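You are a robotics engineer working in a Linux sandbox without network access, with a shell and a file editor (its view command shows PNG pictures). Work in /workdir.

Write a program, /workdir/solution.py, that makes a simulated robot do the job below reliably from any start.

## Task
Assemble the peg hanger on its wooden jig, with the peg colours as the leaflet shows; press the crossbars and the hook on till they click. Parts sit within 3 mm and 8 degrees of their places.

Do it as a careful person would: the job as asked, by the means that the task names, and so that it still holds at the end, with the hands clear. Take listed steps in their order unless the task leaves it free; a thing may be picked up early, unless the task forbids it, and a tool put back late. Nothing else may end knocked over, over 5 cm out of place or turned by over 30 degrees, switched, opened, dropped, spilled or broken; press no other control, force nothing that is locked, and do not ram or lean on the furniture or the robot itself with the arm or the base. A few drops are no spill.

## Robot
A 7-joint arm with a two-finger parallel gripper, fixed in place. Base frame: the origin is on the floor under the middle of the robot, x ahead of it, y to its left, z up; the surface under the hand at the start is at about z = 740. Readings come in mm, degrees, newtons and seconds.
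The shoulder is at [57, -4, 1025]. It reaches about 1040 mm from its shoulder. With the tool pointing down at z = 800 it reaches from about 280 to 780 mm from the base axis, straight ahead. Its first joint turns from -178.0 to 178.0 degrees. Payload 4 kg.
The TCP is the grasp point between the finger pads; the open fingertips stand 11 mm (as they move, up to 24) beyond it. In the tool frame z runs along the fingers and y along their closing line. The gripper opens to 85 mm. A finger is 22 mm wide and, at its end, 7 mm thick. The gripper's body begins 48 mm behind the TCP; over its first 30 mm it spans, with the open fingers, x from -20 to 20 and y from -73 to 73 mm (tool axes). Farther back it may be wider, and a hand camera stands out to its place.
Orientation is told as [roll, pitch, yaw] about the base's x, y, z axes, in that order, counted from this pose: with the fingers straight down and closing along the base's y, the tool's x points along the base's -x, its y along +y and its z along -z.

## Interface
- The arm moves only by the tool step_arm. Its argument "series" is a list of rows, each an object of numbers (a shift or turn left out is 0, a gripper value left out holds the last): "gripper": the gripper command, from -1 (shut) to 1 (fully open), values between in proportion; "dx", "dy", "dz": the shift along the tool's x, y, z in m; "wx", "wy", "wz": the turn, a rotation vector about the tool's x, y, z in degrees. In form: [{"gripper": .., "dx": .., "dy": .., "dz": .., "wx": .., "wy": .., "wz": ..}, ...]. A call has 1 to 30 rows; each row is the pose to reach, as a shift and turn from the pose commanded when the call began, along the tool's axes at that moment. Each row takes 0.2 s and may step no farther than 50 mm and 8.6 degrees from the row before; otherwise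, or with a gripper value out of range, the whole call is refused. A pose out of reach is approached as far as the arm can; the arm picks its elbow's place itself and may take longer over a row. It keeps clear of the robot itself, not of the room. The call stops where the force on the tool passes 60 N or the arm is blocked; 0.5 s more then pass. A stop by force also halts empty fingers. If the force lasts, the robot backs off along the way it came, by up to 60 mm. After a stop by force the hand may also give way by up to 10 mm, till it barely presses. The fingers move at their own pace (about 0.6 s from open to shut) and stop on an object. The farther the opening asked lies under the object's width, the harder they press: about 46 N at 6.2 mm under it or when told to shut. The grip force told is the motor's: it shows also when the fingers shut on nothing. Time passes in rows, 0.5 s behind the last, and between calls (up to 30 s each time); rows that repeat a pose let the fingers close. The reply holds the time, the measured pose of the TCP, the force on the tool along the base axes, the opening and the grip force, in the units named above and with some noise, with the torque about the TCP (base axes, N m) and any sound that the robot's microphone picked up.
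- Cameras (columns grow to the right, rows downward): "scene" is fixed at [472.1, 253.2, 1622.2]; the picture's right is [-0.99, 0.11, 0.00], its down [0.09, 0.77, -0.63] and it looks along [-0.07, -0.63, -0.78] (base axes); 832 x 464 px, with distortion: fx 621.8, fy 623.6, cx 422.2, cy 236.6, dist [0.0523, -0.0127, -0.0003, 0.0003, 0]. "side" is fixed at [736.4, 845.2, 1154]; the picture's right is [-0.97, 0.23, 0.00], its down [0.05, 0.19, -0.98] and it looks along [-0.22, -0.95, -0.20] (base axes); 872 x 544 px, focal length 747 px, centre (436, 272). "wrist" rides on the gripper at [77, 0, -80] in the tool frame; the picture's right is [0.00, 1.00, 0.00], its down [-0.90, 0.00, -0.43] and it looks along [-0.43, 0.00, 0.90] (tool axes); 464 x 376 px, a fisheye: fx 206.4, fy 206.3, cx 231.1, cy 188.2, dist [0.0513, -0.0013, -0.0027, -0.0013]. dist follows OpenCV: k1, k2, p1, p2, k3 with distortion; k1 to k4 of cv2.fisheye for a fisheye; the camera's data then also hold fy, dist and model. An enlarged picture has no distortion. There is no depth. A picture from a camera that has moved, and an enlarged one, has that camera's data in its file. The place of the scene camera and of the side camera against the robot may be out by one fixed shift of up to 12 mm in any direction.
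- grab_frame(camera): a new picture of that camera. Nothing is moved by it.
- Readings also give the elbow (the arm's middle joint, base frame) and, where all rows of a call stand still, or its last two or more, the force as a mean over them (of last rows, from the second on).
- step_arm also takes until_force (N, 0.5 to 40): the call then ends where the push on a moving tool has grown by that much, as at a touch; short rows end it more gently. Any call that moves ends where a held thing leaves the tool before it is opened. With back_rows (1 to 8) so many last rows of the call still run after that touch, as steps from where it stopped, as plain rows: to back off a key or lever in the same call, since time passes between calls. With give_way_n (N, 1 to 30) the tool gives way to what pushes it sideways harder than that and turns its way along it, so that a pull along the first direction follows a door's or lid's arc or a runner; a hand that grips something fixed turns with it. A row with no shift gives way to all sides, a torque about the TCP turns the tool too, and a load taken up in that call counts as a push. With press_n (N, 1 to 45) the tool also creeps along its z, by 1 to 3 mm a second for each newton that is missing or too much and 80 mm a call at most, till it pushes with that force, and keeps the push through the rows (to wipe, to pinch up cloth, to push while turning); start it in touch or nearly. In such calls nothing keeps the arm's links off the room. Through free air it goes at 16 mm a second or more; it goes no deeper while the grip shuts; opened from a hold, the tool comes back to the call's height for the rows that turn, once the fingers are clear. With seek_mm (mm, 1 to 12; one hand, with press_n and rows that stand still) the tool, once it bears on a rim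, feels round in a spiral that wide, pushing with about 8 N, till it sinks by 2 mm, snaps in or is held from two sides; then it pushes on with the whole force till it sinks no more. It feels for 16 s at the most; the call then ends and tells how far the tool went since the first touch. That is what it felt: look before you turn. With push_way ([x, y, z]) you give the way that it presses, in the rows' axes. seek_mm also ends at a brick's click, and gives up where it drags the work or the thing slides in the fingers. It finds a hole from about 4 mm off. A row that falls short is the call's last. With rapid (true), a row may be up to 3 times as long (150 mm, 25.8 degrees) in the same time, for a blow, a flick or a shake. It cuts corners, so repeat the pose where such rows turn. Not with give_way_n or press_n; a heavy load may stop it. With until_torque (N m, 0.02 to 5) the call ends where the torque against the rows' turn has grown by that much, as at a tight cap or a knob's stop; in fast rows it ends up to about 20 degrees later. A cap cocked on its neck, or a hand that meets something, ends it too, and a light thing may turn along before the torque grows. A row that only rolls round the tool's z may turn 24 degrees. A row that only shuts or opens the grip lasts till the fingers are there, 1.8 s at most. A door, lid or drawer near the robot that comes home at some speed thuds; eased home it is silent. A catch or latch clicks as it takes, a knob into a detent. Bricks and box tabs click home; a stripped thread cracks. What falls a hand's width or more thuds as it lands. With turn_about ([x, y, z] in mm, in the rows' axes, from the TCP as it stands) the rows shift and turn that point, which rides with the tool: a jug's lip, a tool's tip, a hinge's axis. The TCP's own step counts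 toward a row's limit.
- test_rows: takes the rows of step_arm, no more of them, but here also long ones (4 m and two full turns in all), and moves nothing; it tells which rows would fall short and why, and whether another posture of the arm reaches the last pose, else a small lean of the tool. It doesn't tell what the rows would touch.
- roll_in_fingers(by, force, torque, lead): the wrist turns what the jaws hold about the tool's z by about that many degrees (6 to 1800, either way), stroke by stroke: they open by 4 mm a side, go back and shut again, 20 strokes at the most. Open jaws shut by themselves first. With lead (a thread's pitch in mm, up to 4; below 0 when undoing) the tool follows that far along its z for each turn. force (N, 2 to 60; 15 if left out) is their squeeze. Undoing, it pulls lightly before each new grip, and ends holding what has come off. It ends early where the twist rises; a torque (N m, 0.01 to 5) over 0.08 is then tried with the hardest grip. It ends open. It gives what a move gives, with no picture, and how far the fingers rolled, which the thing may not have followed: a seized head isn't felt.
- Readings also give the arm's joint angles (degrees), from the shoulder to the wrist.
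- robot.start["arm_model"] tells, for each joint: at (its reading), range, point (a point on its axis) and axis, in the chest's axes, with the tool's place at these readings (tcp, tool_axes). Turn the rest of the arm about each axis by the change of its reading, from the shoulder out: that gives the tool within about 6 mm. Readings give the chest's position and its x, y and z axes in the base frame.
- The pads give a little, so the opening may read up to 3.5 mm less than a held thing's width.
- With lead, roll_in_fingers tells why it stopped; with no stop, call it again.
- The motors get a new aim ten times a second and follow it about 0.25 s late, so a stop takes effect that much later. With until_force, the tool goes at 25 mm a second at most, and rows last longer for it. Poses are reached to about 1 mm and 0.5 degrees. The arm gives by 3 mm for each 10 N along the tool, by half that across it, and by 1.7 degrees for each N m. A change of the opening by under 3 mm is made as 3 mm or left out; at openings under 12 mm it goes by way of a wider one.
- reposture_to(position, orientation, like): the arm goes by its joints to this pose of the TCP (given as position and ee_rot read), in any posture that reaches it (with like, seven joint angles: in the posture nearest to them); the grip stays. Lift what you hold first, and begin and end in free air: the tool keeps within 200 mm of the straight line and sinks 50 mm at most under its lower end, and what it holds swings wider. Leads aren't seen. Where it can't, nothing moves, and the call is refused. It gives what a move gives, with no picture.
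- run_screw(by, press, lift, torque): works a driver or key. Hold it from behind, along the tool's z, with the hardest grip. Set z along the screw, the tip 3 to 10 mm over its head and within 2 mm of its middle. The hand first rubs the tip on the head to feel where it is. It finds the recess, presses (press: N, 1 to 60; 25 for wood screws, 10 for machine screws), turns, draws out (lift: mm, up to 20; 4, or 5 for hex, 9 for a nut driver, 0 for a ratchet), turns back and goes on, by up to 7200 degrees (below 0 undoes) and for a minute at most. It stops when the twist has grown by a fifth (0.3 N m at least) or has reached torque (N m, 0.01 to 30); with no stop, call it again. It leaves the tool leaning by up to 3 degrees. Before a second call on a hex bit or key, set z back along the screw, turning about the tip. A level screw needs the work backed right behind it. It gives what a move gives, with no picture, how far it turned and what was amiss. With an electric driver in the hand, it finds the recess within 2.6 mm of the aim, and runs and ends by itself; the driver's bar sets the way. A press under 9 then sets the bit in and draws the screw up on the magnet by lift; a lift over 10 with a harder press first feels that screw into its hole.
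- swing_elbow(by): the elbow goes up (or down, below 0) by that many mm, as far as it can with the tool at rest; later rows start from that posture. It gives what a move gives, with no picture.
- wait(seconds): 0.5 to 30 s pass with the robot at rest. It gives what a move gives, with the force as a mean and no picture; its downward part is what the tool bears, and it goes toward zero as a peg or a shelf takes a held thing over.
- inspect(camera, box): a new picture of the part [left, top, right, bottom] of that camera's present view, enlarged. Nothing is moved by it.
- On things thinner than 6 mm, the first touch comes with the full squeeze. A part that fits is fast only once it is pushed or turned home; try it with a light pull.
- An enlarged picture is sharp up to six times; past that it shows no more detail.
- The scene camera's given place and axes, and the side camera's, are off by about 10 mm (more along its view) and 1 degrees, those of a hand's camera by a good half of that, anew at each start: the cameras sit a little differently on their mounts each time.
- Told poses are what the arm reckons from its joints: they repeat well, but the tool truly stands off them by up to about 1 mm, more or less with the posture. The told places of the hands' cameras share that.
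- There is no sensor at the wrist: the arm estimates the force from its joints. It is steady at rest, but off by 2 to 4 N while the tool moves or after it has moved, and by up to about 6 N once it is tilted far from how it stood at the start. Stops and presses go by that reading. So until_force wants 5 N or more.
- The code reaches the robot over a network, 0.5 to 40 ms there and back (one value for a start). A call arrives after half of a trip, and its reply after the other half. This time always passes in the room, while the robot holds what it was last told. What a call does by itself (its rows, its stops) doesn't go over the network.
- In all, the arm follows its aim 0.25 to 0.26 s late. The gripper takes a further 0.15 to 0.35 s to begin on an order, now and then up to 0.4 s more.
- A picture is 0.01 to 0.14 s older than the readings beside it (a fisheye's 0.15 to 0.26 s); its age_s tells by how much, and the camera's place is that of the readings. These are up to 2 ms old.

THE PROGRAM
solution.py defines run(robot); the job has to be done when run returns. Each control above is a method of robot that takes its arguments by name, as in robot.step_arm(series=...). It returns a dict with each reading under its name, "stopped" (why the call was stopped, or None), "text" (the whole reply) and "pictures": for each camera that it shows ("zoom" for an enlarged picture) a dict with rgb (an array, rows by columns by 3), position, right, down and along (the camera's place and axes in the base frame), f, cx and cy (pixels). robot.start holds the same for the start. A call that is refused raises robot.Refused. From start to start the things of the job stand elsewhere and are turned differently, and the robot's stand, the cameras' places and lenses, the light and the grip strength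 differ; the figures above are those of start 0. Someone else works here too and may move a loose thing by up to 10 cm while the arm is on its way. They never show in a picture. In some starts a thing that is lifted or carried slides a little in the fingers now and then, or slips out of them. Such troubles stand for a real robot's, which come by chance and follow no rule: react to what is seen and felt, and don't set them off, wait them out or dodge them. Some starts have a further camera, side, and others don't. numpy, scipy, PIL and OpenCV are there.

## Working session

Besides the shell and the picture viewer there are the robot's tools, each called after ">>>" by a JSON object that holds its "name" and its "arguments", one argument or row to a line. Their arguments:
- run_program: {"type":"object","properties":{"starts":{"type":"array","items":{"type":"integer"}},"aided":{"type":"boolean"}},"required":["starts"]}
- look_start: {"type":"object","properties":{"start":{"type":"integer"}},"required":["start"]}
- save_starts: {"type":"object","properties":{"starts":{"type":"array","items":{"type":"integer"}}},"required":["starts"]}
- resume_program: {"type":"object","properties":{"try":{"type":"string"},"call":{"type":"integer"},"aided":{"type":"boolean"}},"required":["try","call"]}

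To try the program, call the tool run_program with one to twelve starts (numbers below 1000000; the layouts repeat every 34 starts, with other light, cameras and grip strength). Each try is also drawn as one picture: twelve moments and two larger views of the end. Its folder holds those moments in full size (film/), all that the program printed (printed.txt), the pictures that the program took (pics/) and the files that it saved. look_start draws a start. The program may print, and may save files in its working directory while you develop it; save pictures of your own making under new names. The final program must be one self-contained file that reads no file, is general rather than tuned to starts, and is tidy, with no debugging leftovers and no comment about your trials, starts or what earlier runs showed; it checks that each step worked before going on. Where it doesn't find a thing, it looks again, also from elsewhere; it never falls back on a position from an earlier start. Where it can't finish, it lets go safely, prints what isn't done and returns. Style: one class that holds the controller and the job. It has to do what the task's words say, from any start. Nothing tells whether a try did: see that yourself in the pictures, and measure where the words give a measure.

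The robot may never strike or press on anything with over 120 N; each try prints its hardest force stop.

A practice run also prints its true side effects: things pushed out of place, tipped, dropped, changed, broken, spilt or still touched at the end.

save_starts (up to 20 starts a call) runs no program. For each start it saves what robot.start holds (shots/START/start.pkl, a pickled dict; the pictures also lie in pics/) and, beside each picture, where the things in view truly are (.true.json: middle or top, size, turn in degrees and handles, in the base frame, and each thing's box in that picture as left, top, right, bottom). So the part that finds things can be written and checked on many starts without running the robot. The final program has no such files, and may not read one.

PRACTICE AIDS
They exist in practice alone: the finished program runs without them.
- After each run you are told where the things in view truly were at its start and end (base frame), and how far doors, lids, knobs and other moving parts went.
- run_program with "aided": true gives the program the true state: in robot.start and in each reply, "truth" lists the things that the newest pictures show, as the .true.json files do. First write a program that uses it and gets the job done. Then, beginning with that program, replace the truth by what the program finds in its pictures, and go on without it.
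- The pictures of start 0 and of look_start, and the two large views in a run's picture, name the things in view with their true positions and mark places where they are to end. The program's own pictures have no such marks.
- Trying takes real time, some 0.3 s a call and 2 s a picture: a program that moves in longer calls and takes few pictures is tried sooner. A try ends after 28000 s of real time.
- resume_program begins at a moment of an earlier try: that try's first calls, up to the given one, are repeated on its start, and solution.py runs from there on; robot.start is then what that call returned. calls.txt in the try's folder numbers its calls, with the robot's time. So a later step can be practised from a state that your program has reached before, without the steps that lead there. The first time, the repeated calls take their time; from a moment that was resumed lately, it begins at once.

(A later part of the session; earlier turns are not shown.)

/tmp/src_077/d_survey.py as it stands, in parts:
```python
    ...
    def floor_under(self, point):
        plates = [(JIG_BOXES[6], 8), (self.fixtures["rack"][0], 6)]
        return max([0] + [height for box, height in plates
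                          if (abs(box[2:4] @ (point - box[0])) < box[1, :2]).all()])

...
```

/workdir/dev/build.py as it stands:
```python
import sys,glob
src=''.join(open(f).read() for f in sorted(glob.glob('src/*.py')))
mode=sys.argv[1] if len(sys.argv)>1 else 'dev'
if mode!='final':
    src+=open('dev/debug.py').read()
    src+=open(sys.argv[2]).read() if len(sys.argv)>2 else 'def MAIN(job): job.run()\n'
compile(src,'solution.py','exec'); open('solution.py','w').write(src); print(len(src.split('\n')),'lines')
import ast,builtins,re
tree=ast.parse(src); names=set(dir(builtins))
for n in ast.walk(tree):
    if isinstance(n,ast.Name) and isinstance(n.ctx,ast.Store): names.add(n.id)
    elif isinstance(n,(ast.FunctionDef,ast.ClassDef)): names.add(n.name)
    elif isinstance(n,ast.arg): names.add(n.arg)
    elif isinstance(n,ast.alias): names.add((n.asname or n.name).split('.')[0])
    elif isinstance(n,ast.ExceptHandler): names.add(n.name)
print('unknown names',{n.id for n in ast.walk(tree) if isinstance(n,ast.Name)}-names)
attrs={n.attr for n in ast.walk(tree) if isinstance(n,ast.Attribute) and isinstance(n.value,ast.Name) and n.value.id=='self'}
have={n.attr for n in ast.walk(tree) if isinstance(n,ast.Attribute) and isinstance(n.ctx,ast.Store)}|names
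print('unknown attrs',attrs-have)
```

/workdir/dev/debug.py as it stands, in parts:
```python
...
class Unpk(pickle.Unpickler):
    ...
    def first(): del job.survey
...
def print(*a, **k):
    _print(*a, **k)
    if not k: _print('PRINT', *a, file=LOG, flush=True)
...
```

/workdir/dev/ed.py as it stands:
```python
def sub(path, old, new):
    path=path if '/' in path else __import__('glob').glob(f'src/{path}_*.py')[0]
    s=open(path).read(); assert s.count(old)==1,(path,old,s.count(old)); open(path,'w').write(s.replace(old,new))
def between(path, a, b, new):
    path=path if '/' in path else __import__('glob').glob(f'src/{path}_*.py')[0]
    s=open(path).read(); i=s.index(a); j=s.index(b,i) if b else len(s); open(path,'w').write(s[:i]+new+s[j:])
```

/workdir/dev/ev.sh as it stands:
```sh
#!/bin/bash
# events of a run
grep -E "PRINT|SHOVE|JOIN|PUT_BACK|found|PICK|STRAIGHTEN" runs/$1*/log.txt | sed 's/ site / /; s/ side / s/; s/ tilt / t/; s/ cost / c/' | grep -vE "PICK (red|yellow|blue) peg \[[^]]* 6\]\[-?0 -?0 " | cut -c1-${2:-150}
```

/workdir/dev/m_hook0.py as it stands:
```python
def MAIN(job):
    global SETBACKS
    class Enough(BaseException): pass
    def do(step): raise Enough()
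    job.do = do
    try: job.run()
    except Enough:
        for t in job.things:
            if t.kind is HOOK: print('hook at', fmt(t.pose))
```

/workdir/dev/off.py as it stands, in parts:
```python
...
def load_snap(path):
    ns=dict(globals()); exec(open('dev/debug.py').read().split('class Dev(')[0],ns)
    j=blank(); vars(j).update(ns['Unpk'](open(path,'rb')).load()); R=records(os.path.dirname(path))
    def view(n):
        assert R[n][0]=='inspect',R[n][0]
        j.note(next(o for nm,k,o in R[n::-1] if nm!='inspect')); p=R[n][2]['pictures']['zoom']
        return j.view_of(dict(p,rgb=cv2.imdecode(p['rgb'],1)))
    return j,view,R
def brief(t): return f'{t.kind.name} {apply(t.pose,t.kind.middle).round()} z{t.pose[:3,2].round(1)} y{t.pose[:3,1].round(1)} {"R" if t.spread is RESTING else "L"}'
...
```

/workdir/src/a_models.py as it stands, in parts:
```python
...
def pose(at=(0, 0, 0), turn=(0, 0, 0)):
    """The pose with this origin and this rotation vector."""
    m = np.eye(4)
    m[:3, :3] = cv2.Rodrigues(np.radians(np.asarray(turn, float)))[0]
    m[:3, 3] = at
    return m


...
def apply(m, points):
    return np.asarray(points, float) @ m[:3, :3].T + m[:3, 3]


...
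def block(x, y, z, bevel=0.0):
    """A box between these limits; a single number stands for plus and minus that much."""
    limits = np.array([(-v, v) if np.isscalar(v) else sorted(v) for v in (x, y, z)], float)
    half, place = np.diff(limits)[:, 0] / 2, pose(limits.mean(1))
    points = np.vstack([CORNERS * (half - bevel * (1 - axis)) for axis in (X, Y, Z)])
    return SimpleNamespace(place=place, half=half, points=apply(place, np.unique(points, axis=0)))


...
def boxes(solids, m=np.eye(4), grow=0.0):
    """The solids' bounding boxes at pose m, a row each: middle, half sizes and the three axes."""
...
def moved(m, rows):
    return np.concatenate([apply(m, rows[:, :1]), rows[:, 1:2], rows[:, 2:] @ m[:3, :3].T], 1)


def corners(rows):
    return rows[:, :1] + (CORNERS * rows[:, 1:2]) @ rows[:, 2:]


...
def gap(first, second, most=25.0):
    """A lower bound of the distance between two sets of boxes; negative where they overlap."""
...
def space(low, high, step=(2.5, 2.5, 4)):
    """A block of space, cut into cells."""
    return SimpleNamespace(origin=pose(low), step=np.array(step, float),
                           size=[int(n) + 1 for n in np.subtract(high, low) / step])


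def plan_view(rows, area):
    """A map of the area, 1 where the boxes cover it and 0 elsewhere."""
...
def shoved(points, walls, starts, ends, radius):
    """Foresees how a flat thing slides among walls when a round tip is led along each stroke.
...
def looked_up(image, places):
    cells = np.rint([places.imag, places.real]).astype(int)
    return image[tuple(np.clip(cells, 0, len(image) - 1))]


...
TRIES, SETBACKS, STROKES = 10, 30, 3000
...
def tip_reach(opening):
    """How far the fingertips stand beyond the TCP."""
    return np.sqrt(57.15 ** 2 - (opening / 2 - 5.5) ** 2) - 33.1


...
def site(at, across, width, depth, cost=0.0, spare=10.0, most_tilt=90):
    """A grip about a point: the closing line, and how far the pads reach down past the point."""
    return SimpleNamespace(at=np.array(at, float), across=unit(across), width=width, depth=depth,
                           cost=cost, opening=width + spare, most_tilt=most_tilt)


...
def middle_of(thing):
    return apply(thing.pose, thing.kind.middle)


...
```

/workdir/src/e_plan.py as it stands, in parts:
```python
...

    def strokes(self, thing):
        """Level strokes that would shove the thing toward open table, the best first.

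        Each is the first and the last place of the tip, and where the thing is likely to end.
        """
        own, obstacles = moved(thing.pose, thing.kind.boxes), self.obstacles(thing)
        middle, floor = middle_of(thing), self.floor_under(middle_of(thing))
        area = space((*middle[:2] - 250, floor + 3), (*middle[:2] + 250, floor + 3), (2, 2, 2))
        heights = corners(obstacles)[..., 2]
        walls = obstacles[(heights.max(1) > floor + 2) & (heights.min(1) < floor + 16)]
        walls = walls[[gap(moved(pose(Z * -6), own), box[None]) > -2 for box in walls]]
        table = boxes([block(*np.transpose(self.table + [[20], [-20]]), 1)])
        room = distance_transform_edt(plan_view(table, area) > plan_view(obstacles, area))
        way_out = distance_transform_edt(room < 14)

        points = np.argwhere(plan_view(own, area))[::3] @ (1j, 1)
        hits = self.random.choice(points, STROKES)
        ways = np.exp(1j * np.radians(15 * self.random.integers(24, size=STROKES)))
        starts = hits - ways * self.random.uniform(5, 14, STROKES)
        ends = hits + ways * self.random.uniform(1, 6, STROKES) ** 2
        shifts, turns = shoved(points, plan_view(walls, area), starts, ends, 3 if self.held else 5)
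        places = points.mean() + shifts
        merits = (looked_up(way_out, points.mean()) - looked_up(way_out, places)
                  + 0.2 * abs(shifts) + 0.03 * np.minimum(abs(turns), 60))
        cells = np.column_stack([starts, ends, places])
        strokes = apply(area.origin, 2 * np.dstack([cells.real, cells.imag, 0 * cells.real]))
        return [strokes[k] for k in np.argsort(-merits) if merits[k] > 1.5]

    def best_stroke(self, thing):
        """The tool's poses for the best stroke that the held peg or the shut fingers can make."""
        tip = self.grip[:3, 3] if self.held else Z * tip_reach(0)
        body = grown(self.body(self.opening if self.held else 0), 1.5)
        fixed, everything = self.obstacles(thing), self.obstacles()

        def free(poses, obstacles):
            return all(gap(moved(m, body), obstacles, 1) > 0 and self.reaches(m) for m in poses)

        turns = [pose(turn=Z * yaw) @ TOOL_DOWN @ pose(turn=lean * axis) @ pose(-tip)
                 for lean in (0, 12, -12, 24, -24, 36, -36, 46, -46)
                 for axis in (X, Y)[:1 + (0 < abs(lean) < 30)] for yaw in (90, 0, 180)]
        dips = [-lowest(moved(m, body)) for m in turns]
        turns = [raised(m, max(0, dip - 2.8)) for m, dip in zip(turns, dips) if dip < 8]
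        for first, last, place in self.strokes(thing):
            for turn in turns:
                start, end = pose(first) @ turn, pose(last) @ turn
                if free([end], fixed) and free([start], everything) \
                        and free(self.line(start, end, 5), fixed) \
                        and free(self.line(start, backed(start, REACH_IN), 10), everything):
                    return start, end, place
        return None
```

```bash
cd /workdir && python - <<'E'
exec(open('dev/ed.py').read())
between('e','    def strokes(self, thing):','    def best_stroke(', '''    def strokes(self, thing):
        """Level strokes that would shove the thing toward open table, the best first.

        Each is the first and the last place of the tip, and where the thing is likely to end.
        Best is a short one that frees the thing's main site. A tall part may be pushed higher up,
        from over the jig's plate.
        """
        own, obstacles = moved(thing.pose, thing.kind.boxes), self.obstacles(thing)
        middle, floor = middle_of(thing), self.floor_under(middle_of(thing))
        area = space((*middle[:2] - 250, floor + 3), (*middle[:2] + 250, floor + 3), (2, 2, 2))
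        heights = corners(obstacles)[..., 2]
        walls = obstacles[(heights.max(1) > floor + 2) & (heights.min(1) < floor + 16)]
        walls = walls[[gap(moved(pose(Z * -6), own), box[None]) > -2 for box in walls]]
        table = boxes([block(*np.transpose(self.table + [[20], [-20]]), 1)])
        room = distance_transform_edt(plan_view(table, area) > plan_view(obstacles, area))
        way_out = distance_transform_edt(room < 14)
        tall = plan_view(own[corners(own)[..., 2].max(1) > floor + 15], area)

        points = np.argwhere(plan_view(own, area))[::3] @ (1j, 1)
        handle = apply(inv(area.origin) @ thing.pose, thing.kind.sites[0].at) @ (0.5, 0.5j, 0)
        hits = self.random.choice(points, STROKES)
        ways = np.exp(1j * np.radians(15 * self.random.integers(24, size=STROKES)))
        starts = hits - ways * self.random.uniform(5, 14, STROKES)
        ends = hits + ways * self.random.uniform(1, 6, STROKES) ** 2
        levels = self.random.choice((0, 4), (STROKES, 1)) * looked_up(tall, hits)[:, None]
        shifts, turns = shoved(points, plan_view(walls, area), starts, ends, 3 if self.held else 5)
        places = points.mean() + shifts
        merits = (looked_up(way_out, points.mean()) - looked_up(way_out, places)
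                  + 0.2 * abs(shifts) + 0.03 * np.minimum(abs(turns), 60))
        handles = places + np.exp(1j * np.radians(turns)) * (handle - points.mean())
        frees = (looked_up(room, handles) > 11) & (looked_up(room, handle) < 10)
        merits = np.where(frees, 200 - abs(ends - hits), merits)
        cells = np.column_stack([starts, ends, places])
        strokes = apply(area.origin, 2 * np.dstack([cells.real, cells.imag, levels.repeat(3, 1)]))
        return [strokes[k] for k in np.argsort(-merits) if merits[k] > 1.5]

''')
E
awk 'length>100' src/*.py
cat > /tmp/t27c.py <<'E'
exec(open('dev/off.py').read())
for sn in sys.argv[1:]:
    j,view,R=load_snap(sn); h=next(t for t in j.things if t.kind.name=='hook'); j.opening=0
    print(sn,brief(h),h.pose[:3,3].round(1))
    for k in range(4):
        t=time.time(); s=j.best_stroke(h)
        if s: print('  ',apply(s[0],Z*tip_reach(0)).round(1),apply(s[1],Z*tip_reach(0)).round(1),s[0][:3,1].round(2),s[0][:3,2].round(2),s[2].round(),round(time.time()-t,1))
        else: print('   none',round(time.time()-t,1))
E
python /tmp/t27c.py runs/081_start503/snap39.pkl runs/081_start503/snap129.pkl
```

```text
runs/081_start503/snap39.pkl hook [11 -80 6] z[-1 -0.1 -0.1] y[0.1 0 -1] R [46.9 -76.5 9.5]
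   [33.2 -47.4 11.5] [33.2 -81.1 11.5] [0 1 -0.2] [0 -0.2 -1] [13 -91 11] 5.8
   [31.2 -54.5 11.5] [31.2 -80.9 11.5] [0 1 -0.2] [0 -0.2 -1] [12 -92 11] 6.4
   [28.9 -52.4 11] [43.1 -77 11] [0 1 0] [0 0 -1] [13 -90 11] 5.8
   [36.4 -56.5 11.5] [30.3 -79.1 11.5] [0 1 -0.2] [0 -0.2 -1] [12 -91 11] 5.9
runs/081_start503/snap129.pkl hook [38 -89 6] z[-1 -0.1 -0.1] y[0.1 0 -1] R [73.5 -86.2 9.5]
   none 1.3
   none 1.4
   none 1.5
   none 1.2
```

```bash
cd /workdir && sed -i 's/(looked_up(room, handles) > 11) \& (looked_up(room, handle) < 10)/(looked_up(room, handles) > 10.5) \& (looked_up(room, handle) < 10)/' src/e_plan.py && python /tmp/t27c.py runs/081_start503/snap39.pkl; cat > /tmp/t27d.py <<'E'
exec(open('dev/off.py').read())
j,view,R=load_snap(sys.argv[1]); h=next(t for t in j.things if t.kind.name=='hook'); j.opening=0
S=j.strokes(h); print(len(S))
for s in S[:25]: print(s.round().tolist())
E
python /tmp/t27d.py runs/081_start503/snap39.pkl
```

```text
runs/081_start503/snap39.pkl hook [11 -80 6] z[-1 -0.1 -0.1] y[0.1 0 -1] R [46.9 -76.5 9.5]
   [33.2 -47.4 11.5] [33.2 -81.1 11.5] [0 1 -0.2] [0 -0.2 -1] [13 -91 11] 5.7
   [31.2 -54.5 11.5] [31.2 -80.9 11.5] [0 1 -0.2] [0 -0.2 -1] [12 -92 11] 6.2
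   [28.9 -52.4 11] [43.1 -77 11] [0 1 0] [0 0 -1] [13 -90 11] 5.9
   [36.4 -56.5 11.5] [30.3 -79.1 11.5] [0 1 -0.2] [0 -0.2 -1] [12 -91 11] 5.8
682
[[-19.0, -106.0, 3.0], [-14.0, -88.0, 3.0], [32.0, -86.0, 3.0]]
[[-10.0, -121.0, 3.0], [-17.0, -94.0, 3.0], [26.0, -83.0, 3.0]]
[[-13.0, -110.0, 3.0], [-13.0, -95.0, 3.0], [29.0, -83.0, 3.0]]
[[-38.0, -68.0, 3.0], [-18.0, -68.0, 3.0], [23.0, -84.0, 3.0]]
[[-1.0, -83.0, 3.0], [28.0, -75.0, 3.0], [24.0, -87.0, 3.0]]
[[-37.0, -71.0, 3.0], [-16.0, -65.0, 3.0], [23.0, -86.0, 3.0]]
[[-33.0, -66.0, 3.0], [-16.0, -75.0, 3.0], [24.0, -85.0, 3.0]]
[[8.0, -73.0, 3.0], [22.0, -81.0, 3.0], [23.0, -88.0, 3.0]]
[[-23.0, -106.0, 3.0], [2.0, -92.0, 3.0], [44.0, -85.0, 3.0]]
[[-2.0, -80.0, 3.0], [16.0, -85.0, 3.0], [26.0, -86.0, 3.0]]
[[-26.0, -101.0, 3.0], [-10.0, -97.0, 3.0], [30.0, -83.0, 3.0]]
[[-33.0, -69.0, 3.0], [-16.0, -65.0, 3.0], [23.0, -86.0, 3.0]]
[[-30.0, -99.0, 3.0], [-17.0, -77.0, 3.0], [27.0, -85.0, 3.0]]
[[-24.0, -40.0, 3.0], [-2.0, -62.0, 3.0], [27.0, -85.0, 3.0]]
[[-12.0, -107.0, 3.0], [9.0, -96.0, 3.0], [49.0, -83.0, 3.0]]
[[-45.0, -70.0, 3.0], [-15.0, -70.0, 3.0], [25.0, -85.0, 3.0]]
[[-19.0, -111.0, 3.0], [-9.0, -92.0, 3.0], [34.0, -85.0, 3.0]]
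[[0.0, -85.0, 3.0], [23.0, -79.0, 3.0], [24.0, -86.0, 3.0]]
[[57.0, -56.0, 11.0], [33.0, -70.0, 11.0], [9.0, -87.0, 11.0]]
[[-41.0, -59.0, 3.0], [-15.0, -74.0, 3.0], [26.0, -85.0, 3.0]]
[[-24.0, -100.0, 3.0], [4.0, -92.0, 3.0], [46.0, -85.0, 3.0]]
[[-13.0, -80.0, 3.0], [14.0, -87.0, 3.0], [25.0, -85.0, 3.0]]
[[-30.0, -105.0, 3.0], [-23.0, -79.0, 3.0], [22.0, -85.0, 3.0]]
[[-37.0, -81.0, 3.0], [-10.0, -65.0, 3.0], [28.0, -86.0, 3.0]]
[[-0.0, -81.0, 3.0], [16.0, -91.0, 3.0], [28.0, -87.0, 3.0]]
```

```bash
cd /workdir && python - <<'E'
exec(open('dev/ed.py').read())
sub('e','''        ends = hits + ways * self.random.uniform(1, 6, STROKES) ** 2
''','''        ends = hits + ways * (self.random.uniform(0, 6.3, STROKES) ** 2 - 4)
''')
sub('e','''        frees = (looked_up(room, handles) > 10.5) & (looked_up(room, handle) < 10)
        merits = np.where(frees, 200 - abs(ends - hits), merits)
''','''        before, after = looked_up(room, handle), np.minimum(looked_up(room, handles), 16)
        merits = np.where((before < 10) & (after > 10), 200 + 4 * after - abs(ends - starts), merits)
''')
E
awk 'length>100' src/*.py; python /tmp/t27c.py runs/081_start503/snap39.pkl; ls runs/*/snap*.pkl | wc -l; grep -l SHOVE runs/0[5-7]*/log.txt
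```

```text
        merits = np.where((before < 10) & (after > 10), 200 + 4 * after - abs(ends - starts), merits)
runs/081_start503/snap39.pkl hook [11 -80 6] z[-1 -0.1 -0.1] y[0.1 0 -1] R [46.9 -76.5 9.5]
   [44.5 -56.5 11.5] [36 -65 11.5] [0 1 -0.2] [0 -0.2 -1] [11 -85 11] 1.5
   [37.2 -53.6 11.5] [37.2 -65 11.5] [0 1 -0.2] [0 -0.2 -1] [11 -85 11] 1.3
   [40.6 -53.8 11.5] [37.3 -66.1 11.5] [0 1 -0.2] [0 -0.2 -1] [10 -86 11] 1.3
   [36.1 -57.4 11.5] [39.6 -63.4 11.5] [0 1 -0.2] [0 -0.2 -1] [11 -85 11] 1.2
3263
runs/061_start448/log.txt
runs/063_start448/log.txt
runs/064_start404/log.txt
runs/064_start407/log.txt
runs/066_start407/log.txt
runs/067_start402/log.txt
runs/075_start410/log.txt
runs/075_start413/log.txt
runs/075_start414/log.txt
runs/075_start415/log.txt
runs/076_start419/log.txt
runs/076_start423/log.txt
```

```bash
cd /workdir && python - <<'E'
exec(open('dev/ed.py').read())
sub('e','''        before, after = looked_up(room, handle), np.minimum(looked_up(room, handles), 16)
        merits = np.where((before < 10) & (after > 10), 200 + 4 * after - abs(ends - starts), merits)
''','''        before, after = looked_up(room, handle), np.minimum(looked_up(room, handles), 16)
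        merits = np.where((before < 10) & (after > 10), 4 * after + 200 - abs(ends - hits), merits)
''')
E
awk 'length>100' src/*.py; python /tmp/t27c.py runs/081_start503/snap39.pkl; python dev/build.py dev dev/m_hook0.py
```

```text
runs/081_start503/snap39.pkl hook [11 -80 6] z[-1 -0.1 -0.1] y[0.1 0 -1] R [46.9 -76.5 9.5]
   [36.2 -55.6 11.5] [42.4 -66.4 11.5] [0 1 -0.2] [0 -0.2 -1] [11 -86 11] 1.2
   [37.2 -53.6 11.5] [37.2 -65 11.5] [0 1 -0.2] [0 -0.2 -1] [11 -85 11] 1.3
   [43 -49.4 11] [33.4 -66 11] [0 1 0] [0 0 -1] [11 -85 11] 1.6
   [42.4 -48.3 11] [38.4 -63.4 11] [0 1 0] [0 0 -1] [10 -85 11] 1.5
2050 lines
unknown names set()
unknown attrs set()
```

>>> {"name": "run_program", "arguments": {
  "starts": [503,401,435,469,422,412]
}}

```text
start 503: the program ran to its end; ended at 300 s after 104 calls; force stops 0; side effects: none; picture: runs/082_start503/film.png
truly, at the start (base frame, mm): hanger spine middle [854.0, -280.0, 754.0], turned -39.0 degrees; red peg middle [343.0, -555.0, 779.0], turned -135.0 degrees; red peg middle [343.0, -498.0, 779.0], turned -135.0 degrees; red peg middle [315.0, -640.0, 779.0], turned -135.0 degrees; red peg middle [315.0, -583.0, 779.0], turned -135.0 degrees; yellow peg middle [258.0, -583.0, 779.0], turned -135.0 degrees; yellow peg middle [400.0, -555.0, 779.0], turned -135.0 degrees; yellow peg middle [315.0, -527.0, 779.0], turned -135.0 degrees; yellow peg middle [343.0, -612.0, 779.0], turned -135.0 degrees; blue peg middle [371.0, -583.0, 779.0], turned -135.0 degrees; blue peg middle [287.0, -555.0, 779.0], turned -135.0 degrees; blue peg middle [371.0, -527.0, 779.0], turned -135.0 degrees; blue peg middle [287.0, -612.0, 779.0], turned -135.0 degrees; white crossbar middle [614.0, -268.0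, 744.0], turned 52.0 degrees; white crossbar middle [660.0, -249.0, 744.0], turned -135.0 degrees; white crossbar middle [750.0, -257.0, 744.0], turned -140.0 degrees
truly, at the end (base frame, mm): hanger spine middle [854.0, -280.0, 754.0], turned -39.0 degrees; red peg middle [343.0, -555.0, 779.0], turned -135.0 degrees; red peg middle [343.0, -498.0, 779.0], turned -135.0 degrees; red peg middle [315.0, -640.0, 779.0], turned -135.0 degrees; red peg middle [315.0, -583.0, 779.0], turned -135.0 degrees; yellow peg middle [258.0, -583.0, 779.0], turned -135.0 degrees; yellow peg middle [400.0, -555.0, 779.0], turned -135.0 degrees; yellow peg middle [315.0, -527.0, 779.0], turned -135.0 degrees; yellow peg middle [343.0, -612.0, 779.0], turned -135.0 degrees; blue peg middle [371.0, -583.0, 779.0], turned -135.0 degrees; blue peg middle [287.0, -555.0, 779.0], turned -135.0 degrees; blue peg middle [371.0, -527.0, 779.0], turned -135.0 degrees; blue peg middle [287.0, -612.0, 779.0], turned -135.0 degrees; white crossbar middle [614.0, -268.0, 744.0], turned 52.0 degrees; white crossbar middle [660.0, -249.0, 744.0], turned -135.0 degrees; white crossbar middle [750.0, -257.0, 744.0], turned -140.0 degrees
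no free way for the hand
the arm was stopped on its way (stopped in row 6: the held thing left the tool; the commanded pose is now the measured one)
hook at [254.3 90.1 9.5][73.1 72.7 66.6]
calls 104 cpu 153 clock 300.3

start 401: the program ran to its end; ended at 370 s after 138 calls; force stops 0; side effects: none; picture: runs/082_start401/film.png
truly, at the start (base frame, mm): hanger spine middle [854.0, -281.0, 754.0], turned -39.0 degrees; red peg middle [343.0, -555.0, 779.0], turned -135.0 degrees; red peg middle [343.0, -499.0, 779.0], turned -135.0 degrees; red peg middle [315.0, -640.0, 779.0], turned -135.0 degrees; red peg middle [315.0, -583.0, 779.0], turned -135.0 degrees; yellow peg middle [258.0, -583.0, 779.0], turned -135.0 degrees; yellow peg middle [400.0, -555.0, 779.0], turned -135.0 degrees; yellow peg middle [315.0, -527.0, 779.0], turned -135.0 degrees; yellow peg middle [343.0, -612.0, 779.0], turned -135.0 degrees; blue peg middle [371.0, -583.0, 779.0], turned -135.0 degrees; blue peg middle [286.0, -555.0, 779.0], turned -135.0 degrees; blue peg middle [371.0, -527.0, 779.0], turned -135.0 degrees; blue peg middle [286.0, -612.0, 779.0], turned -135.0 degrees; white crossbar middle [614.0, -268.0, 744.0], turned 52.0 degrees; white crossbar middle [660.0, -250.0, 744.0], turned -135.0 degrees; white crossbar middle [750.0, -257.0, 744.0], turned -140.0 degrees
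truly, at the end (base frame, mm): hanger spine middle [854.0, -281.0, 754.0], turned -39.0 degrees; red peg middle [343.0, -555.0, 779.0], turned -135.0 degrees; red peg middle [343.0, -499.0, 779.0], turned -135.0 degrees; red peg middle [315.0, -640.0, 779.0], turned -135.0 degrees; red peg middle [315.0, -583.0, 779.0], turned -135.0 degrees; yellow peg middle [258.0, -583.0, 779.0], turned -135.0 degrees; yellow peg middle [400.0, -555.0, 779.0], turned -135.0 degrees; yellow peg middle [315.0, -527.0, 779.0], turned -135.0 degrees; yellow peg middle [343.0, -612.0, 779.0], turned -135.0 degrees; blue peg middle [371.0, -583.0, 779.0], turned -135.0 degrees; blue peg middle [286.0, -555.0, 779.0], turned -135.0 degrees; blue peg middle [371.0, -527.0, 779.0], turned -135.0 degrees; blue peg middle [286.0, -612.0, 779.0], turned -135.0 degrees; white crossbar middle [614.0, -268.0, 744.0], turned 52.0 degrees; white crossbar middle [660.0, -250.0, 744.0], turned -135.0 degrees; white crossbar middle [750.0, -257.0, 744.0], turned -140.0 degrees
no free way for the hand
the arm was stopped on its way (stopped in row 8: the held thing left the tool; the commanded pose is now the measured one)
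no free way for the hand
the arm was stopped on its way (stopped in row 6: the held thing left the tool; the commanded pose is now the measured one)
hook at [322.6 73.6 9.5][55 -95.4 -87.4]
calls 138 cpu 194 clock 369.9

start 435: the program ran to its end; ended at 249 s after 89 calls; force stops 0; side effects: none; picture: runs/082_start435/film.png
truly, at the start (base frame, mm): hanger spine middle [854.0, -280.0, 754.0], turned -39.0 degrees; red peg middle [343.0, -555.0, 779.0], turned -135.0 degrees; red peg middle [343.0, -498.0, 779.0], turned -135.0 degrees; red peg middle [315.0, -640.0, 779.0], turned -135.0 degrees; red peg middle [315.0, -583.0, 779.0], turned -135.0 degrees; yellow peg middle [258.0, -583.0, 779.0], turned -135.0 degrees; yellow peg middle [400.0, -555.0, 779.0], turned -135.0 degrees; yellow peg middle [315.0, -527.0, 779.0], turned -135.0 degrees; yellow peg middle [343.0, -612.0, 779.0], turned -135.0 degrees; blue peg middle [371.0, -583.0, 779.0], turned -135.0 degrees; blue peg middle [287.0, -555.0, 779.0], turned -135.0 degrees; blue peg middle [371.0, -527.0, 779.0], turned -135.0 degrees; blue peg middle [287.0, -612.0, 779.0], turned -135.0 degrees; white crossbar middle [614.0, -268.0, 744.0], turned 52.0 degrees; white crossbar middle [660.0, -249.0, 744.0], turned -135.0 degrees; white crossbar middle [750.0, -257.0, 744.0], turned -140.0 degrees
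truly, at the end (base frame, mm): hanger spine middle [854.0, -280.0, 754.0], turned -39.0 degrees; red peg middle [343.0, -555.0, 779.0], turned -135.0 degrees; red peg middle [343.0, -498.0, 779.0], turned -135.0 degrees; red peg middle [315.0, -640.0, 779.0], turned -135.0 degrees; red peg middle [315.0, -583.0, 779.0], turned -135.0 degrees; yellow peg middle [258.0, -583.0, 779.0], turned -135.0 degrees; yellow peg middle [400.0, -555.0, 779.0], turned -135.0 degrees; yellow peg middle [315.0, -527.0, 779.0], turned -135.0 degrees; yellow peg middle [343.0, -612.0, 779.0], turned -135.0 degrees; blue peg middle [371.0, -583.0, 779.0], turned -135.0 degrees; blue peg middle [287.0, -555.0, 779.0], turned -135.0 degrees; blue peg middle [371.0, -527.0, 779.0], turned -135.0 degrees; blue peg middle [287.0, -612.0, 779.0], turned -135.0 degrees; white crossbar middle [614.0, -268.0, 744.0], turned 52.0 degrees; white crossbar middle [660.0, -249.0, 744.0], turned -135.0 degrees; white crossbar middle [750.0, -257.0, 744.0], turned -140.0 degrees
hook at [323.3 73.5 9.5][-85.3 -49.4 45.3]
calls 89 cpu 109 clock 248.8

start 469: the program ran to its end; ended at 362 s after 134 calls; force stops 0; side effects: none; picture: runs/082_start469/film.png
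truly, at the start (base frame, mm): hanger spine middle [854.0, -280.0, 754.0], turned -39.0 degrees; red peg middle [343.0, -555.0, 779.0], turned -135.0 degrees; red peg middle [343.0, -498.0, 779.0], turned -135.0 degrees; red peg middle [315.0, -640.0, 779.0], turned -135.0 degrees; red peg middle [315.0, -583.0, 779.0], turned -135.0 degrees; yellow peg middle [258.0, -583.0, 779.0], turned -135.0 degrees; yellow peg middle [400.0, -555.0, 779.0], turned -135.0 degrees; yellow peg middle [315.0, -527.0, 779.0], turned -135.0 degrees; yellow peg middle [343.0, -612.0, 779.0], turned -135.0 degrees; blue peg middle [371.0, -583.0, 779.0], turned -135.0 degrees; blue peg middle [287.0, -555.0, 779.0], turned -135.0 degrees; blue peg middle [371.0, -527.0, 779.0], turned -135.0 degrees; blue peg middle [287.0, -612.0, 779.0], turned -135.0 degrees; white crossbar middle [614.0, -268.0, 744.0], turned 52.0 degrees; white crossbar middle [660.0, -249.0, 744.0], turned -135.0 degrees; white crossbar middle [750.0, -257.0, 744.0], turned -140.0 degrees
truly, at the end (base frame, mm): hanger spine middle [854.0, -280.0, 754.0], turned -39.0 degrees; red peg middle [343.0, -555.0, 779.0], turned -135.0 degrees; red peg middle [343.0, -498.0, 779.0], turned -135.0 degrees; red peg middle [315.0, -640.0, 779.0], turned -135.0 degrees; red peg middle [315.0, -583.0, 779.0], turned -135.0 degrees; yellow peg middle [258.0, -583.0, 779.0], turned -135.0 degrees; yellow peg middle [400.0, -555.0, 779.0], turned -135.0 degrees; yellow peg middle [315.0, -527.0, 779.0], turned -135.0 degrees; yellow peg middle [343.0, -612.0, 779.0], turned -135.0 degrees; blue peg middle [371.0, -583.0, 779.0], turned -135.0 degrees; blue peg middle [287.0, -555.0, 779.0], turned -135.0 degrees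; blue peg middle [371.0, -527.0, 779.0], turned -135.0 degrees; blue peg middle [287.0, -612.0, 779.0], turned -135.0 degrees; white crossbar middle [614.0, -268.0, 744.0], turned 52.0 degrees; white crossbar middle [660.0, -249.0, 744.0], turned -135.0 degrees; white crossbar middle [750.0, -257.0, 744.0], turned -140.0 degrees
no free way for the hand
hook at [323.4 74.4 9.5][-85.5 -48.7 44.7]
calls 134 cpu 146 clock 361.6

start 422: the program ran to its end; ended at 129 s after 52 calls; force stops 0; side effects: none; picture: runs/082_start422/film.png
truly, at the start (base frame, mm): hanger spine middle [646.0, -101.0, 754.0], turned 137.0 degrees; red peg middle [237.0, -449.0, 779.0], turned -135.0 degrees; red peg middle [237.0, -392.0, 779.0], turned -135.0 degrees; red peg middle [209.0, -534.0, 779.0], turned -135.0 degrees; red peg middle [209.0, -477.0, 779.0], turned -135.0 degrees; yellow peg middle [152.0, -477.0, 779.0], turned -135.0 degrees; yellow peg middle [293.0, -449.0, 779.0], turned -135.0 degrees; yellow peg middle [209.0, -421.0, 779.0], turned -135.0 degrees; yellow peg middle [237.0, -506.0, 779.0], turned -135.0 degrees; blue peg middle [265.0, -477.0, 779.0], turned -135.0 degrees; blue peg middle [180.0, -449.0, 779.0], turned -135.0 degrees; blue peg middle [265.0, -421.0, 779.0], turned -135.0 degrees; blue peg middle [180.0, -506.0, 779.0], turned -135.0 degrees; white crossbar middle [318.0, -291.0, 744.0], turned -22.0 degrees; white crossbar middle [549.0, -140.0, 744.0], turned -128.0 degrees; white crossbar middle [626.0, -131.0, 744.0], turned -135.0 degrees
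truly, at the end (base frame, mm): hanger spine middle [646.0, -101.0, 754.0], turned 137.0 degrees; red peg middle [237.0, -449.0, 779.0], turned -135.0 degrees; red peg middle [237.0, -392.0, 779.0], turned -135.0 degrees; red peg middle [209.0, -534.0, 779.0], turned -135.0 degrees; red peg middle [209.0, -477.0, 779.0], turned -135.0 degrees; yellow peg middle [152.0, -477.0, 779.0], turned -135.0 degrees; yellow peg middle [293.0, -449.0, 779.0], turned -135.0 degrees; yellow peg middle [209.0, -421.0, 779.0], turned -135.0 degrees; yellow peg middle [237.0, -506.0, 779.0], turned -135.0 degrees; blue peg middle [265.0, -477.0, 779.0], turned -135.0 degrees; blue peg middle [180.0, -449.0, 779.0], turned -135.0 degrees; blue peg middle [265.0, -421.0, 779.0], turned -135.0 degrees; blue peg middle [180.0, -506.0, 779.0], turned -135.0 degrees; white crossbar middle [318.0, -291.0, 744.0], turned -22.0 degrees; white crossbar middle [549.0, -140.0, 744.0], turned -128.0 degrees; white crossbar middle [626.0, -131.0, 744.0], turned -135.0 degrees
hook at [-299.5 -165.8 9.5][-85.3 49.4 -45.2]
calls 52 cpu 45 clock 128.5

start 412: the program ran to its end; ended at 221 s after 90 calls; force stops 0; side effects: none; picture: runs/082_start412/film.png
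truly, at the start (base frame, mm): hanger spine middle [803.0, -317.0, 754.0], turned 132.0 degrees; red peg middle [308.0, -590.0, 779.0], turned -135.0 degrees; red peg middle [308.0, -534.0, 779.0], turned -135.0 degrees; red peg middle [280.0, -675.0, 779.0], turned -135.0 degrees; red peg middle [280.0, -619.0, 779.0], turned -135.0 degrees; yellow peg middle [223.0, -619.0, 779.0], turned -135.0 degrees; yellow peg middle [364.0, -590.0, 779.0], turned -135.0 degrees; yellow peg middle [280.0, -562.0, 779.0], turned -135.0 degrees; yellow peg middle [308.0, -647.0, 779.0], turned -135.0 degrees; blue peg middle [336.0, -619.0, 779.0], turned -135.0 degrees; blue peg middle [251.0, -590.0, 779.0], turned -135.0 degrees; blue peg middle [336.0, -562.0, 779.0], turned -135.0 degrees; blue peg middle [251.0, -647.0, 779.0], turned -135.0 degrees; white crossbar middle [411.0, -371.0, 744.0], turned -40.0 degrees; white crossbar middle [562.0, -308.0, 744.0], turned -134.0 degrees; white crossbar middle [609.0, -265.0, 744.0], turned -118.0 degrees
truly, at the end (base frame, mm): hanger spine middle [803.0, -317.0, 754.0], turned 132.0 degrees; red peg middle [308.0, -590.0, 779.0], turned -135.0 degrees; red peg middle [308.0, -534.0, 779.0], turned -135.0 degrees; red peg middle [280.0, -675.0, 779.0], turned -135.0 degrees; red peg middle [280.0, -619.0, 779.0], turned -135.0 degrees; yellow peg middle [223.0, -619.0, 779.0], turned -135.0 degrees; yellow peg middle [364.0, -590.0, 779.0], turned -135.0 degrees; yellow peg middle [280.0, -562.0, 779.0], turned -135.0 degrees; yellow peg middle [308.0, -647.0, 779.0], turned -135.0 degrees; blue peg middle [336.0, -619.0, 779.0], turned -135.0 degrees; blue peg middle [251.0, -590.0, 779.0], turned -135.0 degrees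; blue peg middle [336.0, -562.0, 779.0], turned -135.0 degrees; blue peg middle [251.0, -647.0, 779.0], turned -135.0 degrees; white crossbar middle [411.0, -371.0, 744.0], turned -40.0 degrees; white crossbar middle [562.0, -308.0, 744.0], turned -134.0 degrees; white crossbar middle [609.0, -265.0, 744.0], turned -118.0 degrees
the fingers have missed the hook
hook at [347.3 131.1 9.5][-72.9 -73 66.9]
calls 90 cpu 144 clock 220.8
```

```bash
cd /workdir && for s in 503 401 435 469 412; do echo == $s; bash dev/ev.sh 082_start$s 170 | grep -v "found cross\|found spine"; done; grep -B12 -m1 "no free way" runs/082_start503/log.txt | cut -c1-170
```

```text
== 503
#37   found hook [46.6 -77.3 9.5][-70.7 -76.3 70]
#39 SHOVE hook fingers [11 -80 6] [-1 -0.1 -0.1] [44.8 -49.9 34.8] psi 0 lean 0 [0 -21 0] -> [10 -86 11]
#52   SHOVED to [11 -81 6] [-1 -0 -0.1]
#52 PICK hook [46.9 -80.8 9.5][-72.8 -73.2 67.1] [0 0 10] w 16 s1 t0 0 4 c83 -> [327.9 92.1 9.5][-72.9 -72.9 66.8]
PRINT no free way for the hand
PRINT the arm was stopped on its way (stopped in row 6: the held thing left the tool; the commanded pose is now the measured one)
#79   found hook [116.3 -50.5 17.5][53.7 -96.6 -88.6]
#79 SHOVE hook fingers [86 -31 14] [-0.8 0.5 -0.1] [33.9 -3.4 33.9] psi 90 lean 36 [28 -16 0] -> [83 -59 11]
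#92   SHOVED to [95 -32 14] [-0.9 0.4 -0.1]
#92 PICK hook [127.8 -46.7 17.5][58.6 -91.5 -83.9] [0 0 10] w 16 s1 t-20 0 -18 c93 -> [256.1 92.1 9.5][72.9 72.9 66.8]
PRINT hook at [254.3 90.1 9.5][73.1 72.7 66.6]
PRINT calls 104 cpu 153 clock 300.3
== 401
#37   found hook [46.4 -76.4 9.5][-70.3 -76.8 70.4]
#39 SHOVE hook fingers [11 -80 6] [-1 -0.1 -0.1] [35.7 -50.5 34.8] psi 0 lean 12 [6 -11 0] -> [10 -86 11]
#52   SHOVED to [10 -80 6] [-1 -0.1 -0.1]
#52 SHOVE hook fingers [10 -80 6] [-1 -0.1 -0.1] [38 -50 34.8] psi 0 lean 0 [5 -19 0] -> [9 -86 11]
#65   SHOVED to [10 -81 6] [-1 -0 -0.1]
#65 PICK hook [46.2 -81 9.5][-72.9 -73 66.9] [0 0 10] w 16 s1 t0 0 4 c82 -> [256.1 91.9 9.5][-72.9 72.9 -66.8]
PRINT no free way for the hand
PRINT the arm was stopped on its way (stopped in row 8: the held thing left the tool; the commanded pose is now the measured one)
#97   found hook [35.9 -42.5 20.7][-51.5 117 -95.5]
#97 PICK hook [35.9 -42.5 20.7][-51.5 117 -95.5] [-2 0 60] w 41 s-1 t-4 30 -4 c189 -> [323.1 74.2 9.5][-85.3 -49.3 45.1]
PRINT no free way for the hand
PRINT the arm was stopped on its way (stopped in row 6: the held thing left the tool; the commanded pose is now the measured one)
#126   found hook [23.9 -87.6 17.5][1.6 132 121]
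#126 PICK hook [23.9 -87.6 17.5][1.6 132 121] [15 0 56] w 11 s1 t10 0 0 c83 -> [323 74 9.5][55 -95.3 -87.3]
PRINT hook at [322.6 73.6 9.5][55 -95.4 -87.4]
PRINT calls 138 cpu 194 clock 369.9
== 435
#37   found hook [46.5 -76.6 9.5][-70.4 -76.8 70.4]
#39 SHOVE hook fingers [11 -80 6] [-1 -0.1 -0.1] [35.8 -50.7 34.8] psi 0 lean 12 [6 -11 0] -> [10 -86 11]
#52   SHOVED to [11 -80 6] [-1 -0.1 -0.1]
#52 SHOVE hook fingers [11 -80 6] [-1 -0.1 -0.1] [42.8 -45.5 34.8] psi 0 lean 0 [0 -19 0] -> [7 -84 11]
#65   SHOVED to [11 -80 6] [-1 -0.1 -0.1]
#65 SHOVE hook fingers [11 -80 6] [-1 -0.1 -0.1] [43.4 -50.2 34.8] psi 0 lean 0 [-9 -16 0] -> [7 -85 11]
#78   SHOVED to [11 -80 6] [-1 -0 -0.1]
#78 PICK hook [46.8 -79.1 9.5][-71.9 -74.5 68.3] [0 0 10] w 16 s-1 t4 0 -4 c89 -> [323.1 74.2 9.5][-85.3 -49.3 45.1]
PRINT hook at [323.3 73.5 9.5][-85.3 -49.4 45.3]
PRINT calls 89 cpu 109 clock 248.8
== 469
#37   found hook [46.7 -76.5 9.5][-70.3 -76.8 70.4]
#39 SHOVE hook fingers [11 -80 6] [-1 -0.1 -0.1] [36 -50.6 34.8] psi 0 lean 12 [6 -11 0] -> [10 -86 11]
#52   SHOVED to [11 -80 6] [-1 -0.1 -0.1]
#52 SHOVE hook fingers [11 -80 6] [-1 -0.1 -0.1] [42.8 -45.4 34.8] psi 0 lean 0 [0 -19 0] -> [7 -84 11]
#65   SHOVED to [11 -80 6] [-1 -0.1 -0.1]
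#65 SHOVE hook fingers [11 -80 6] [-1 -0.1 -0.1] [43.2 -50 34.8] psi 0 lean 0 [-9 -16 0] -> [7 -85 11]
#78   SHOVED to [11 -80 6] [-1 -0.1 -0.1]
#78 SHOVE hook fingers [11 -80 6] [-1 -0.1 -0.1] [30.7 -44.2 34.8] psi 0 lean 0 [0 -21 0] -> [7 -85 11]
#91   SHOVED to [11 -80 6] [-1 -0.1 -0.1]
#91 SHOVE hook fingers [11 -80 6] [-1 -0.1 -0.1] [32.5 -49.4 34.8] psi 0 lean 12 [4 -14 0] -> [7 -86 11]
#104   SHOVED to [11 -80 6] [-1 -0 -0.1]
#104 PICK hook [47.1 -79.2 9.5][-72.1 -74.2 67.9] [0 0 10] w 16 s-1 t4 0 -4 c90 -> [323.1 74.2 9.5][-85.3 -49.3 45.1]
PRINT no free way for the hand
#134   found hook [323.4 74.4 9.5][-85.5 -48.7 44.7]
PRINT hook at [323.4 74.4 9.5][-85.5 -48.7 44.7]
PRINT calls 134 cpu 146 clock 361.6
== 412
#43   found hook [-50.4 -101.1 8.1][-82.8 20.5 -17.6]
#45 PICK hook [-50.4 -101.1 8.1][-82.8 20.5 -17.6] [-8 0 65] w 11 s1 t-4 0 0 c82 -> [347.9 132.1 9.5][-72.9 -72.9 66.8]
PRINT the fingers have missed the hook
#76   found hook [-83.3 -102.9 7.5][-70.8 56.8 -34.3]
#76 PICK hook [-83.3 -102.9 7.5][-70.8 56.8 -34.3] [-14 0 59] w 11 s1 t4 0 0 c85 -> [347.9 132.1 9.5][-72.9 -72.9 66.8]
PRINT hook at [347.3 131.1 9.5][-72.9 -73 66.9]
PRINT calls 90 cpu 144 clock 220.8
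#51  step8 g85 [10.1 88.2 189] psi 90 lean 20 err [-0.1 -0.3 0.5] 0.3 F [2 1 0] op 85.0  
#52  fit63 hook v3 sup 0.83 [47 -80.8 9.1][-67.8 -75.1 63.9] d [-0.2 -0.8 -2] [5.3 1.3 -4.1]
#52  fit64 hook v3 sup 0.74 [46.9 -80.8 9.5][-72.8 -73.2 67.1] d [0 0.1 0] [0 0 -0.6]
#52   SHOVED to [11 -81 6] [-1 -0 -0.1]
#52 PICK hook [46.9 -80.8 9.5][-72.8 -73.2 67.1] site [0 0 10] w 16 side 1 tilt 0 0 4 cost 83 -> [327.9 92.1 9.5][-72.9 -72.9 66.8]
#53  step20 g21 [36.7 -74.1 99.2] psi 0 lean 4 err [-0.2 0.4 -0.2] 0.2 F [0 -1 1] op 20.6  
#54  fit65 hook v1 sup 0.81 [47 -80.6 9.5][-72.9 -73 66.9] d [0 0.3 -0] [0 0 -0.2]
#55  step3  [36.8 -74.8 89.8] psi 0 lean 4 err [-0.1 0.2 0.4] 0.3 F [0 1 1] op 20.6  
#56  step18 uf [37 -79 29.3] psi -0 lean 4 err [0.1 0.2 -0.3] 0.3 F [2 1 0] op 20.6  
#57  step3 g0 [37 -79 29.3] psi -0 lean 4 err [0.1 0.2 -0.3] 0.3 F [2 1 0] op 16.1  
#58  step7  [36.8 -79 69.5] psi -0 lean 4 err [-0.2 0.1 -0.1] 0.3 F [0 1 0] op 16.1  
#58 SET_DOWN
PRINT no free way for the hand
```

```bash
cd /workdir && grep -A8 -m1 "no free way" runs/082_start503/log.txt | cut -c1-190; grep -A6 "no free way" runs/082_start401/log.txt | cut -c1-190;  grep -A6 "no free way" runs/082_start469/log.txt | cut -c1-190; grep -A7 "SHOVE hook" runs/082_start469/log.txt | cut -c1-170 | grep -v "g85"
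```

```text
PRINT no free way for the hand
#59  step8  [36.8 -78.8 129.4] psi -0 lean 4 err [-0.1 0.2 -0.1] 0.0 F [0 0 0] op 16.1  
#59 SET_DOWN
#60  step14  [195 21.3 139.8] psi -0 lean 2 err [-123 -70.8 70.4] 1.7 F [2 0 1] op 0.0 stopped in row 6: the held thing left the too ['stopped in row 6: the held thing left the tool; the com
PRINT the arm was stopped on its way (stopped in row 6: the held thing left the tool; the commanded pose is now the measured one)
#61  step9  [194.7 21.6 199.5] psi -0 lean 2 err [-0.3 0.3 -0.3] 0.0 F [2 0 -1] op 0.0  
#61 REVIEW
#61 SURVEY
#62  step20 g85 [330.4 96 225] psi 90 lean 25 err [0.4 0 0.1] 0.3 F [-1 0 0] op 85.0  
PRINT no free way for the hand
#72  step9  [36.1 -69.8 130.1] psi -0 lean 4 err [-0.2 -0.5 0.9] 0.1 F [0 1 -2] op 0.0 stopped in row 8: the held thing left the too ['heard: thud', 'stopped in row 8: the held thing left th
PRINT the arm was stopped on its way (stopped in row 8: the held thing left the tool; the commanded pose is now the measured one)
#73  step9  [35.2 -59.9 190.8] psi -0 lean 4 err [0.1 -0.1 0.7] 0.1 F [0 0 -1] op 0.0  
#73 REVIEW
#73 SURVEY
#74  step19 g85 [330.3 96.2 224.5] psi 90 lean 25 err [0.3 0.2 -0.4] 0.2 F [-1 2 -2] op 85.2  
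--
PRINT no free way for the hand
#106  step9  [71.3 -69.9 110.2] psi -69 lean 6 err [-0.1 -4.8 -16] 0.2 F [0 0 -2] op 0.0 stopped in row 6: the held thing left the too ['stopped in row 6: the held thing left the tool; the c
PRINT the arm was stopped on its way (stopped in row 6: the held thing left the tool; the commanded pose is now the measured one)
#107  step9  [68.5 -50.4 169.9] psi -69 lean 6 err [0.1 -0.3 -0.3] 0.0 F [0 1 0] op 0.0  
#107 REVIEW
#107 SURVEY
#109  step30 g85 [329.8 96.2 225] psi 90 lean 25 err [-0.2 0.2 0.1] 0.3 F [-2 2 -2] op 85.2  
PRINT no free way for the hand
#111  step9  [35.8 -78.9 130.6] psi -179 lean 6 err [0.2 -0.2 -0.1] 0.0 F [2 -1 -1] op 15.5  
#111 SET_DOWN
#112  step14  [312.9 79.6 70.8] psi 150 lean 4 err [-0.4 -0.2 0.2] 0.3 F [3 0 -2] op 15.5  
#113  step17 uf [313.5 79.7 31.1] psi 150 lean 4 err [0.3 -0.2 4.5] 0.1 F [2 -1 2] op 15.5 stopped in row 15: the force on the tool chan ["stopped in row 15: the force on the tool changed by
#114  step2  [313.5 79.5 31.1] psi 150 lean 4 err [-0 -0.1 0.3] 0.1 F [2 -1 2] op 15.5  
#115  step3 g24 [313.5 79.5 31.1] psi 150 lean 4 err [-0 -0.1 0.3] 0.1 F [2 -1 2] op 23.6  
#39 SHOVE hook fingers [11 -80 6] [-1 -0.1 -0.1] [36 -50.6 34.8] psi 0 lean 12 [6 -11 0] -> [10 -86 11]
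#40  step18 g0 [35.7 -27.2 142.6] psi 0 lean 12 err [-0.3 0.5 0.2] 0.1 F [0 -1 -1] op 0.0  
#41  step3  [35.7 -29.4 132.7] psi 0 lean 12 err [-0.3 0.4 0.1] 0.1 F [2 0 1] op 0.0  
#43  step28 uf [36.8 -50.4 34.9] psi 0 lean 12 err [0.8 0.3 0.1] 0.1 F [0 -1 1] op 0.0  
#44  step7 uf [42.4 -60.7 34.8] psi 0 lean 12 err [0.1 0.6 0] 0.1 F [1 -1 2] op 0.0  
#45  step4  [36.4 -50.3 35.1] psi 0 lean 12 err [0.4 0.3 0.3] 0.1 F [2 0 -2] op 0.0  
#46  step13  [36 -28.4 142.4] psi 0 lean 12 err [0 -0.6 0] 0.1 F [1 0 -1] op 0.0  
--
#52 SHOVE hook fingers [11 -80 6] [-1 -0.1 -0.1] [42.8 -45.4 34.8] psi 0 lean 0 [0 -19 0] -> [7 -84 11]
#53  step19 g0 [43 -45.1 144.9] psi 0 lean 0 err [0.2 0.3 0.1] 0.2 F [2 1 1] op 0.0  
#54  step3  [42.8 -45.5 134.3] psi 0 lean 0 err [0 -0.1 -0.5] 0.2 F [0 0 0] op 0.0  
#56  step27 uf [42.9 -45.8 34.7] psi -0 lean 0 err [0.2 -0.4 -0.1] 0.4 F [2 0 0] op 0.0  
#57  step9 uf [42.9 -63.9 34.4] psi -0 lean 0 err [0.1 0.2 -0.4] 0.3 F [1 0 1] op 0.0  
#58  step5  [43.1 -45.6 35] psi -0 lean 0 err [0.3 -0.2 0.2] 0.3 F [3 -1 -1] op 0.0  
#59  step13  [42.3 -45.5 144.2] psi -0 lean 0 err [-0.5 -0.2 -0.6] 0.3 F [0 1 0] op 0.0  
--
#65 SHOVE hook fingers [11 -80 6] [-1 -0.1 -0.1] [43.2 -50 34.8] psi 0 lean 0 [-9 -16 0] -> [7 -85 11]
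#66  step19 g0 [42.9 -50.1 144.8] psi -0 lean 0 err [-0.4 -0 0] 0.1 F [1 0 0] op 0.0  
#67  step3  [43.6 -49.6 134.9] psi -0 lean 0 err [0.3 0.4 0.1] 0.1 F [1 -1 1] op 0.0  
#69  step28 uf [43.2 -49.7 34.4] psi -0 lean 0 err [-0 0.3 -0.4] 0.0 F [1 0 2] op 0.0  
#70  step9 uf [33.8 -65.2 34.6] psi -0 lean 0 err [-0.3 0.6 -0.2] 0.0 F [1 0 0] op 0.0  
#71  step5  [43.6 -49.4 35.2] psi -0 lean 0 err [0.3 0.7 0.4] 0.1 F [2 -1 0] op 0.0  
#72  step13  [42.9 -50.2 144.6] psi -0 lean 0 err [-0.4 -0.2 -0.2] 0.1 F [1 -4 -1] op 0.0  
--
#78 SHOVE hook fingers [11 -80 6] [-1 -0.1 -0.1] [30.7 -44.2 34.8] psi 0 lean 0 [0 -21 0] -> [7 -85 11]
#79  step19 g0 [30.3 -44.5 144.5] psi -0 lean 0 err [-0.3 -0.2 -0.3] 0.1 F [2 -1 0] op 0.0  
#80  step3  [30.8 -44.2 134.6] psi -0 lean 0 err [0.1 0 -0.2] 0.1 F [1 0 1] op 0.0  
#82  step27 uf [29.7 -44.1 34.9] psi -0 lean 0 err [-1 0.1 0.1] 0.1 F [2 -2 0] op 0.0  
#83  step9 uf [30.3 -65.1 34.5] psi -0 lean 0 err [-0.4 -0.1 -0.3] 0.1 F [0 1 0] op 0.0  
#84  step5  [29.9 -44 34.7] psi -0 lean 0 err [-0.8 0.3 -0.1] 0.1 F [0 -1 -2] op 0.0  
#85  step14  [30.7 -44 145.3] psi -0 lean 0 err [0 0.3 0.5] 0.1 F [0 -1 -1] op 0.0  
--
#91 SHOVE hook fingers [11 -80 6] [-1 -0.1 -0.1] [32.5 -49.4 34.8] psi 0 lean 12 [4 -14 0] -> [7 -86 11]
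#92  step18 g0 [32.5 -26.9 142.1] psi -0 lean 12 err [0.1 -0.3 -0.3] 0.3 F [1 0 1] op 0.0  
#93  step3  [32 -28.6 132.9] psi -0 lean 12 err [-0.5 0.1 0.3] 0.3 F [1 -1 1] op 0.0  
#95  step28 uf [33.1 -49.1 35] psi -0 lean 12 err [0.7 0.4 0.2] 0.2 F [1 -1 1] op 0.0  
#96  step7 uf [36.6 -63.3 34.8] psi -0 lean 12 err [0.4 0.1 0] 0.2 F [0 -1 0] op 0.0  
#97  step4  [33 -49.6 35] psi -0 lean 12 err [0.5 -0.2 0.2] 0.2 F [1 0 0] op 0.0  
#98  step13  [32.7 -26.4 141.7] psi -0 lean 12 err [0.2 0.1 -0.7] 0.2 F [0 -1 0] op 0.0  
```

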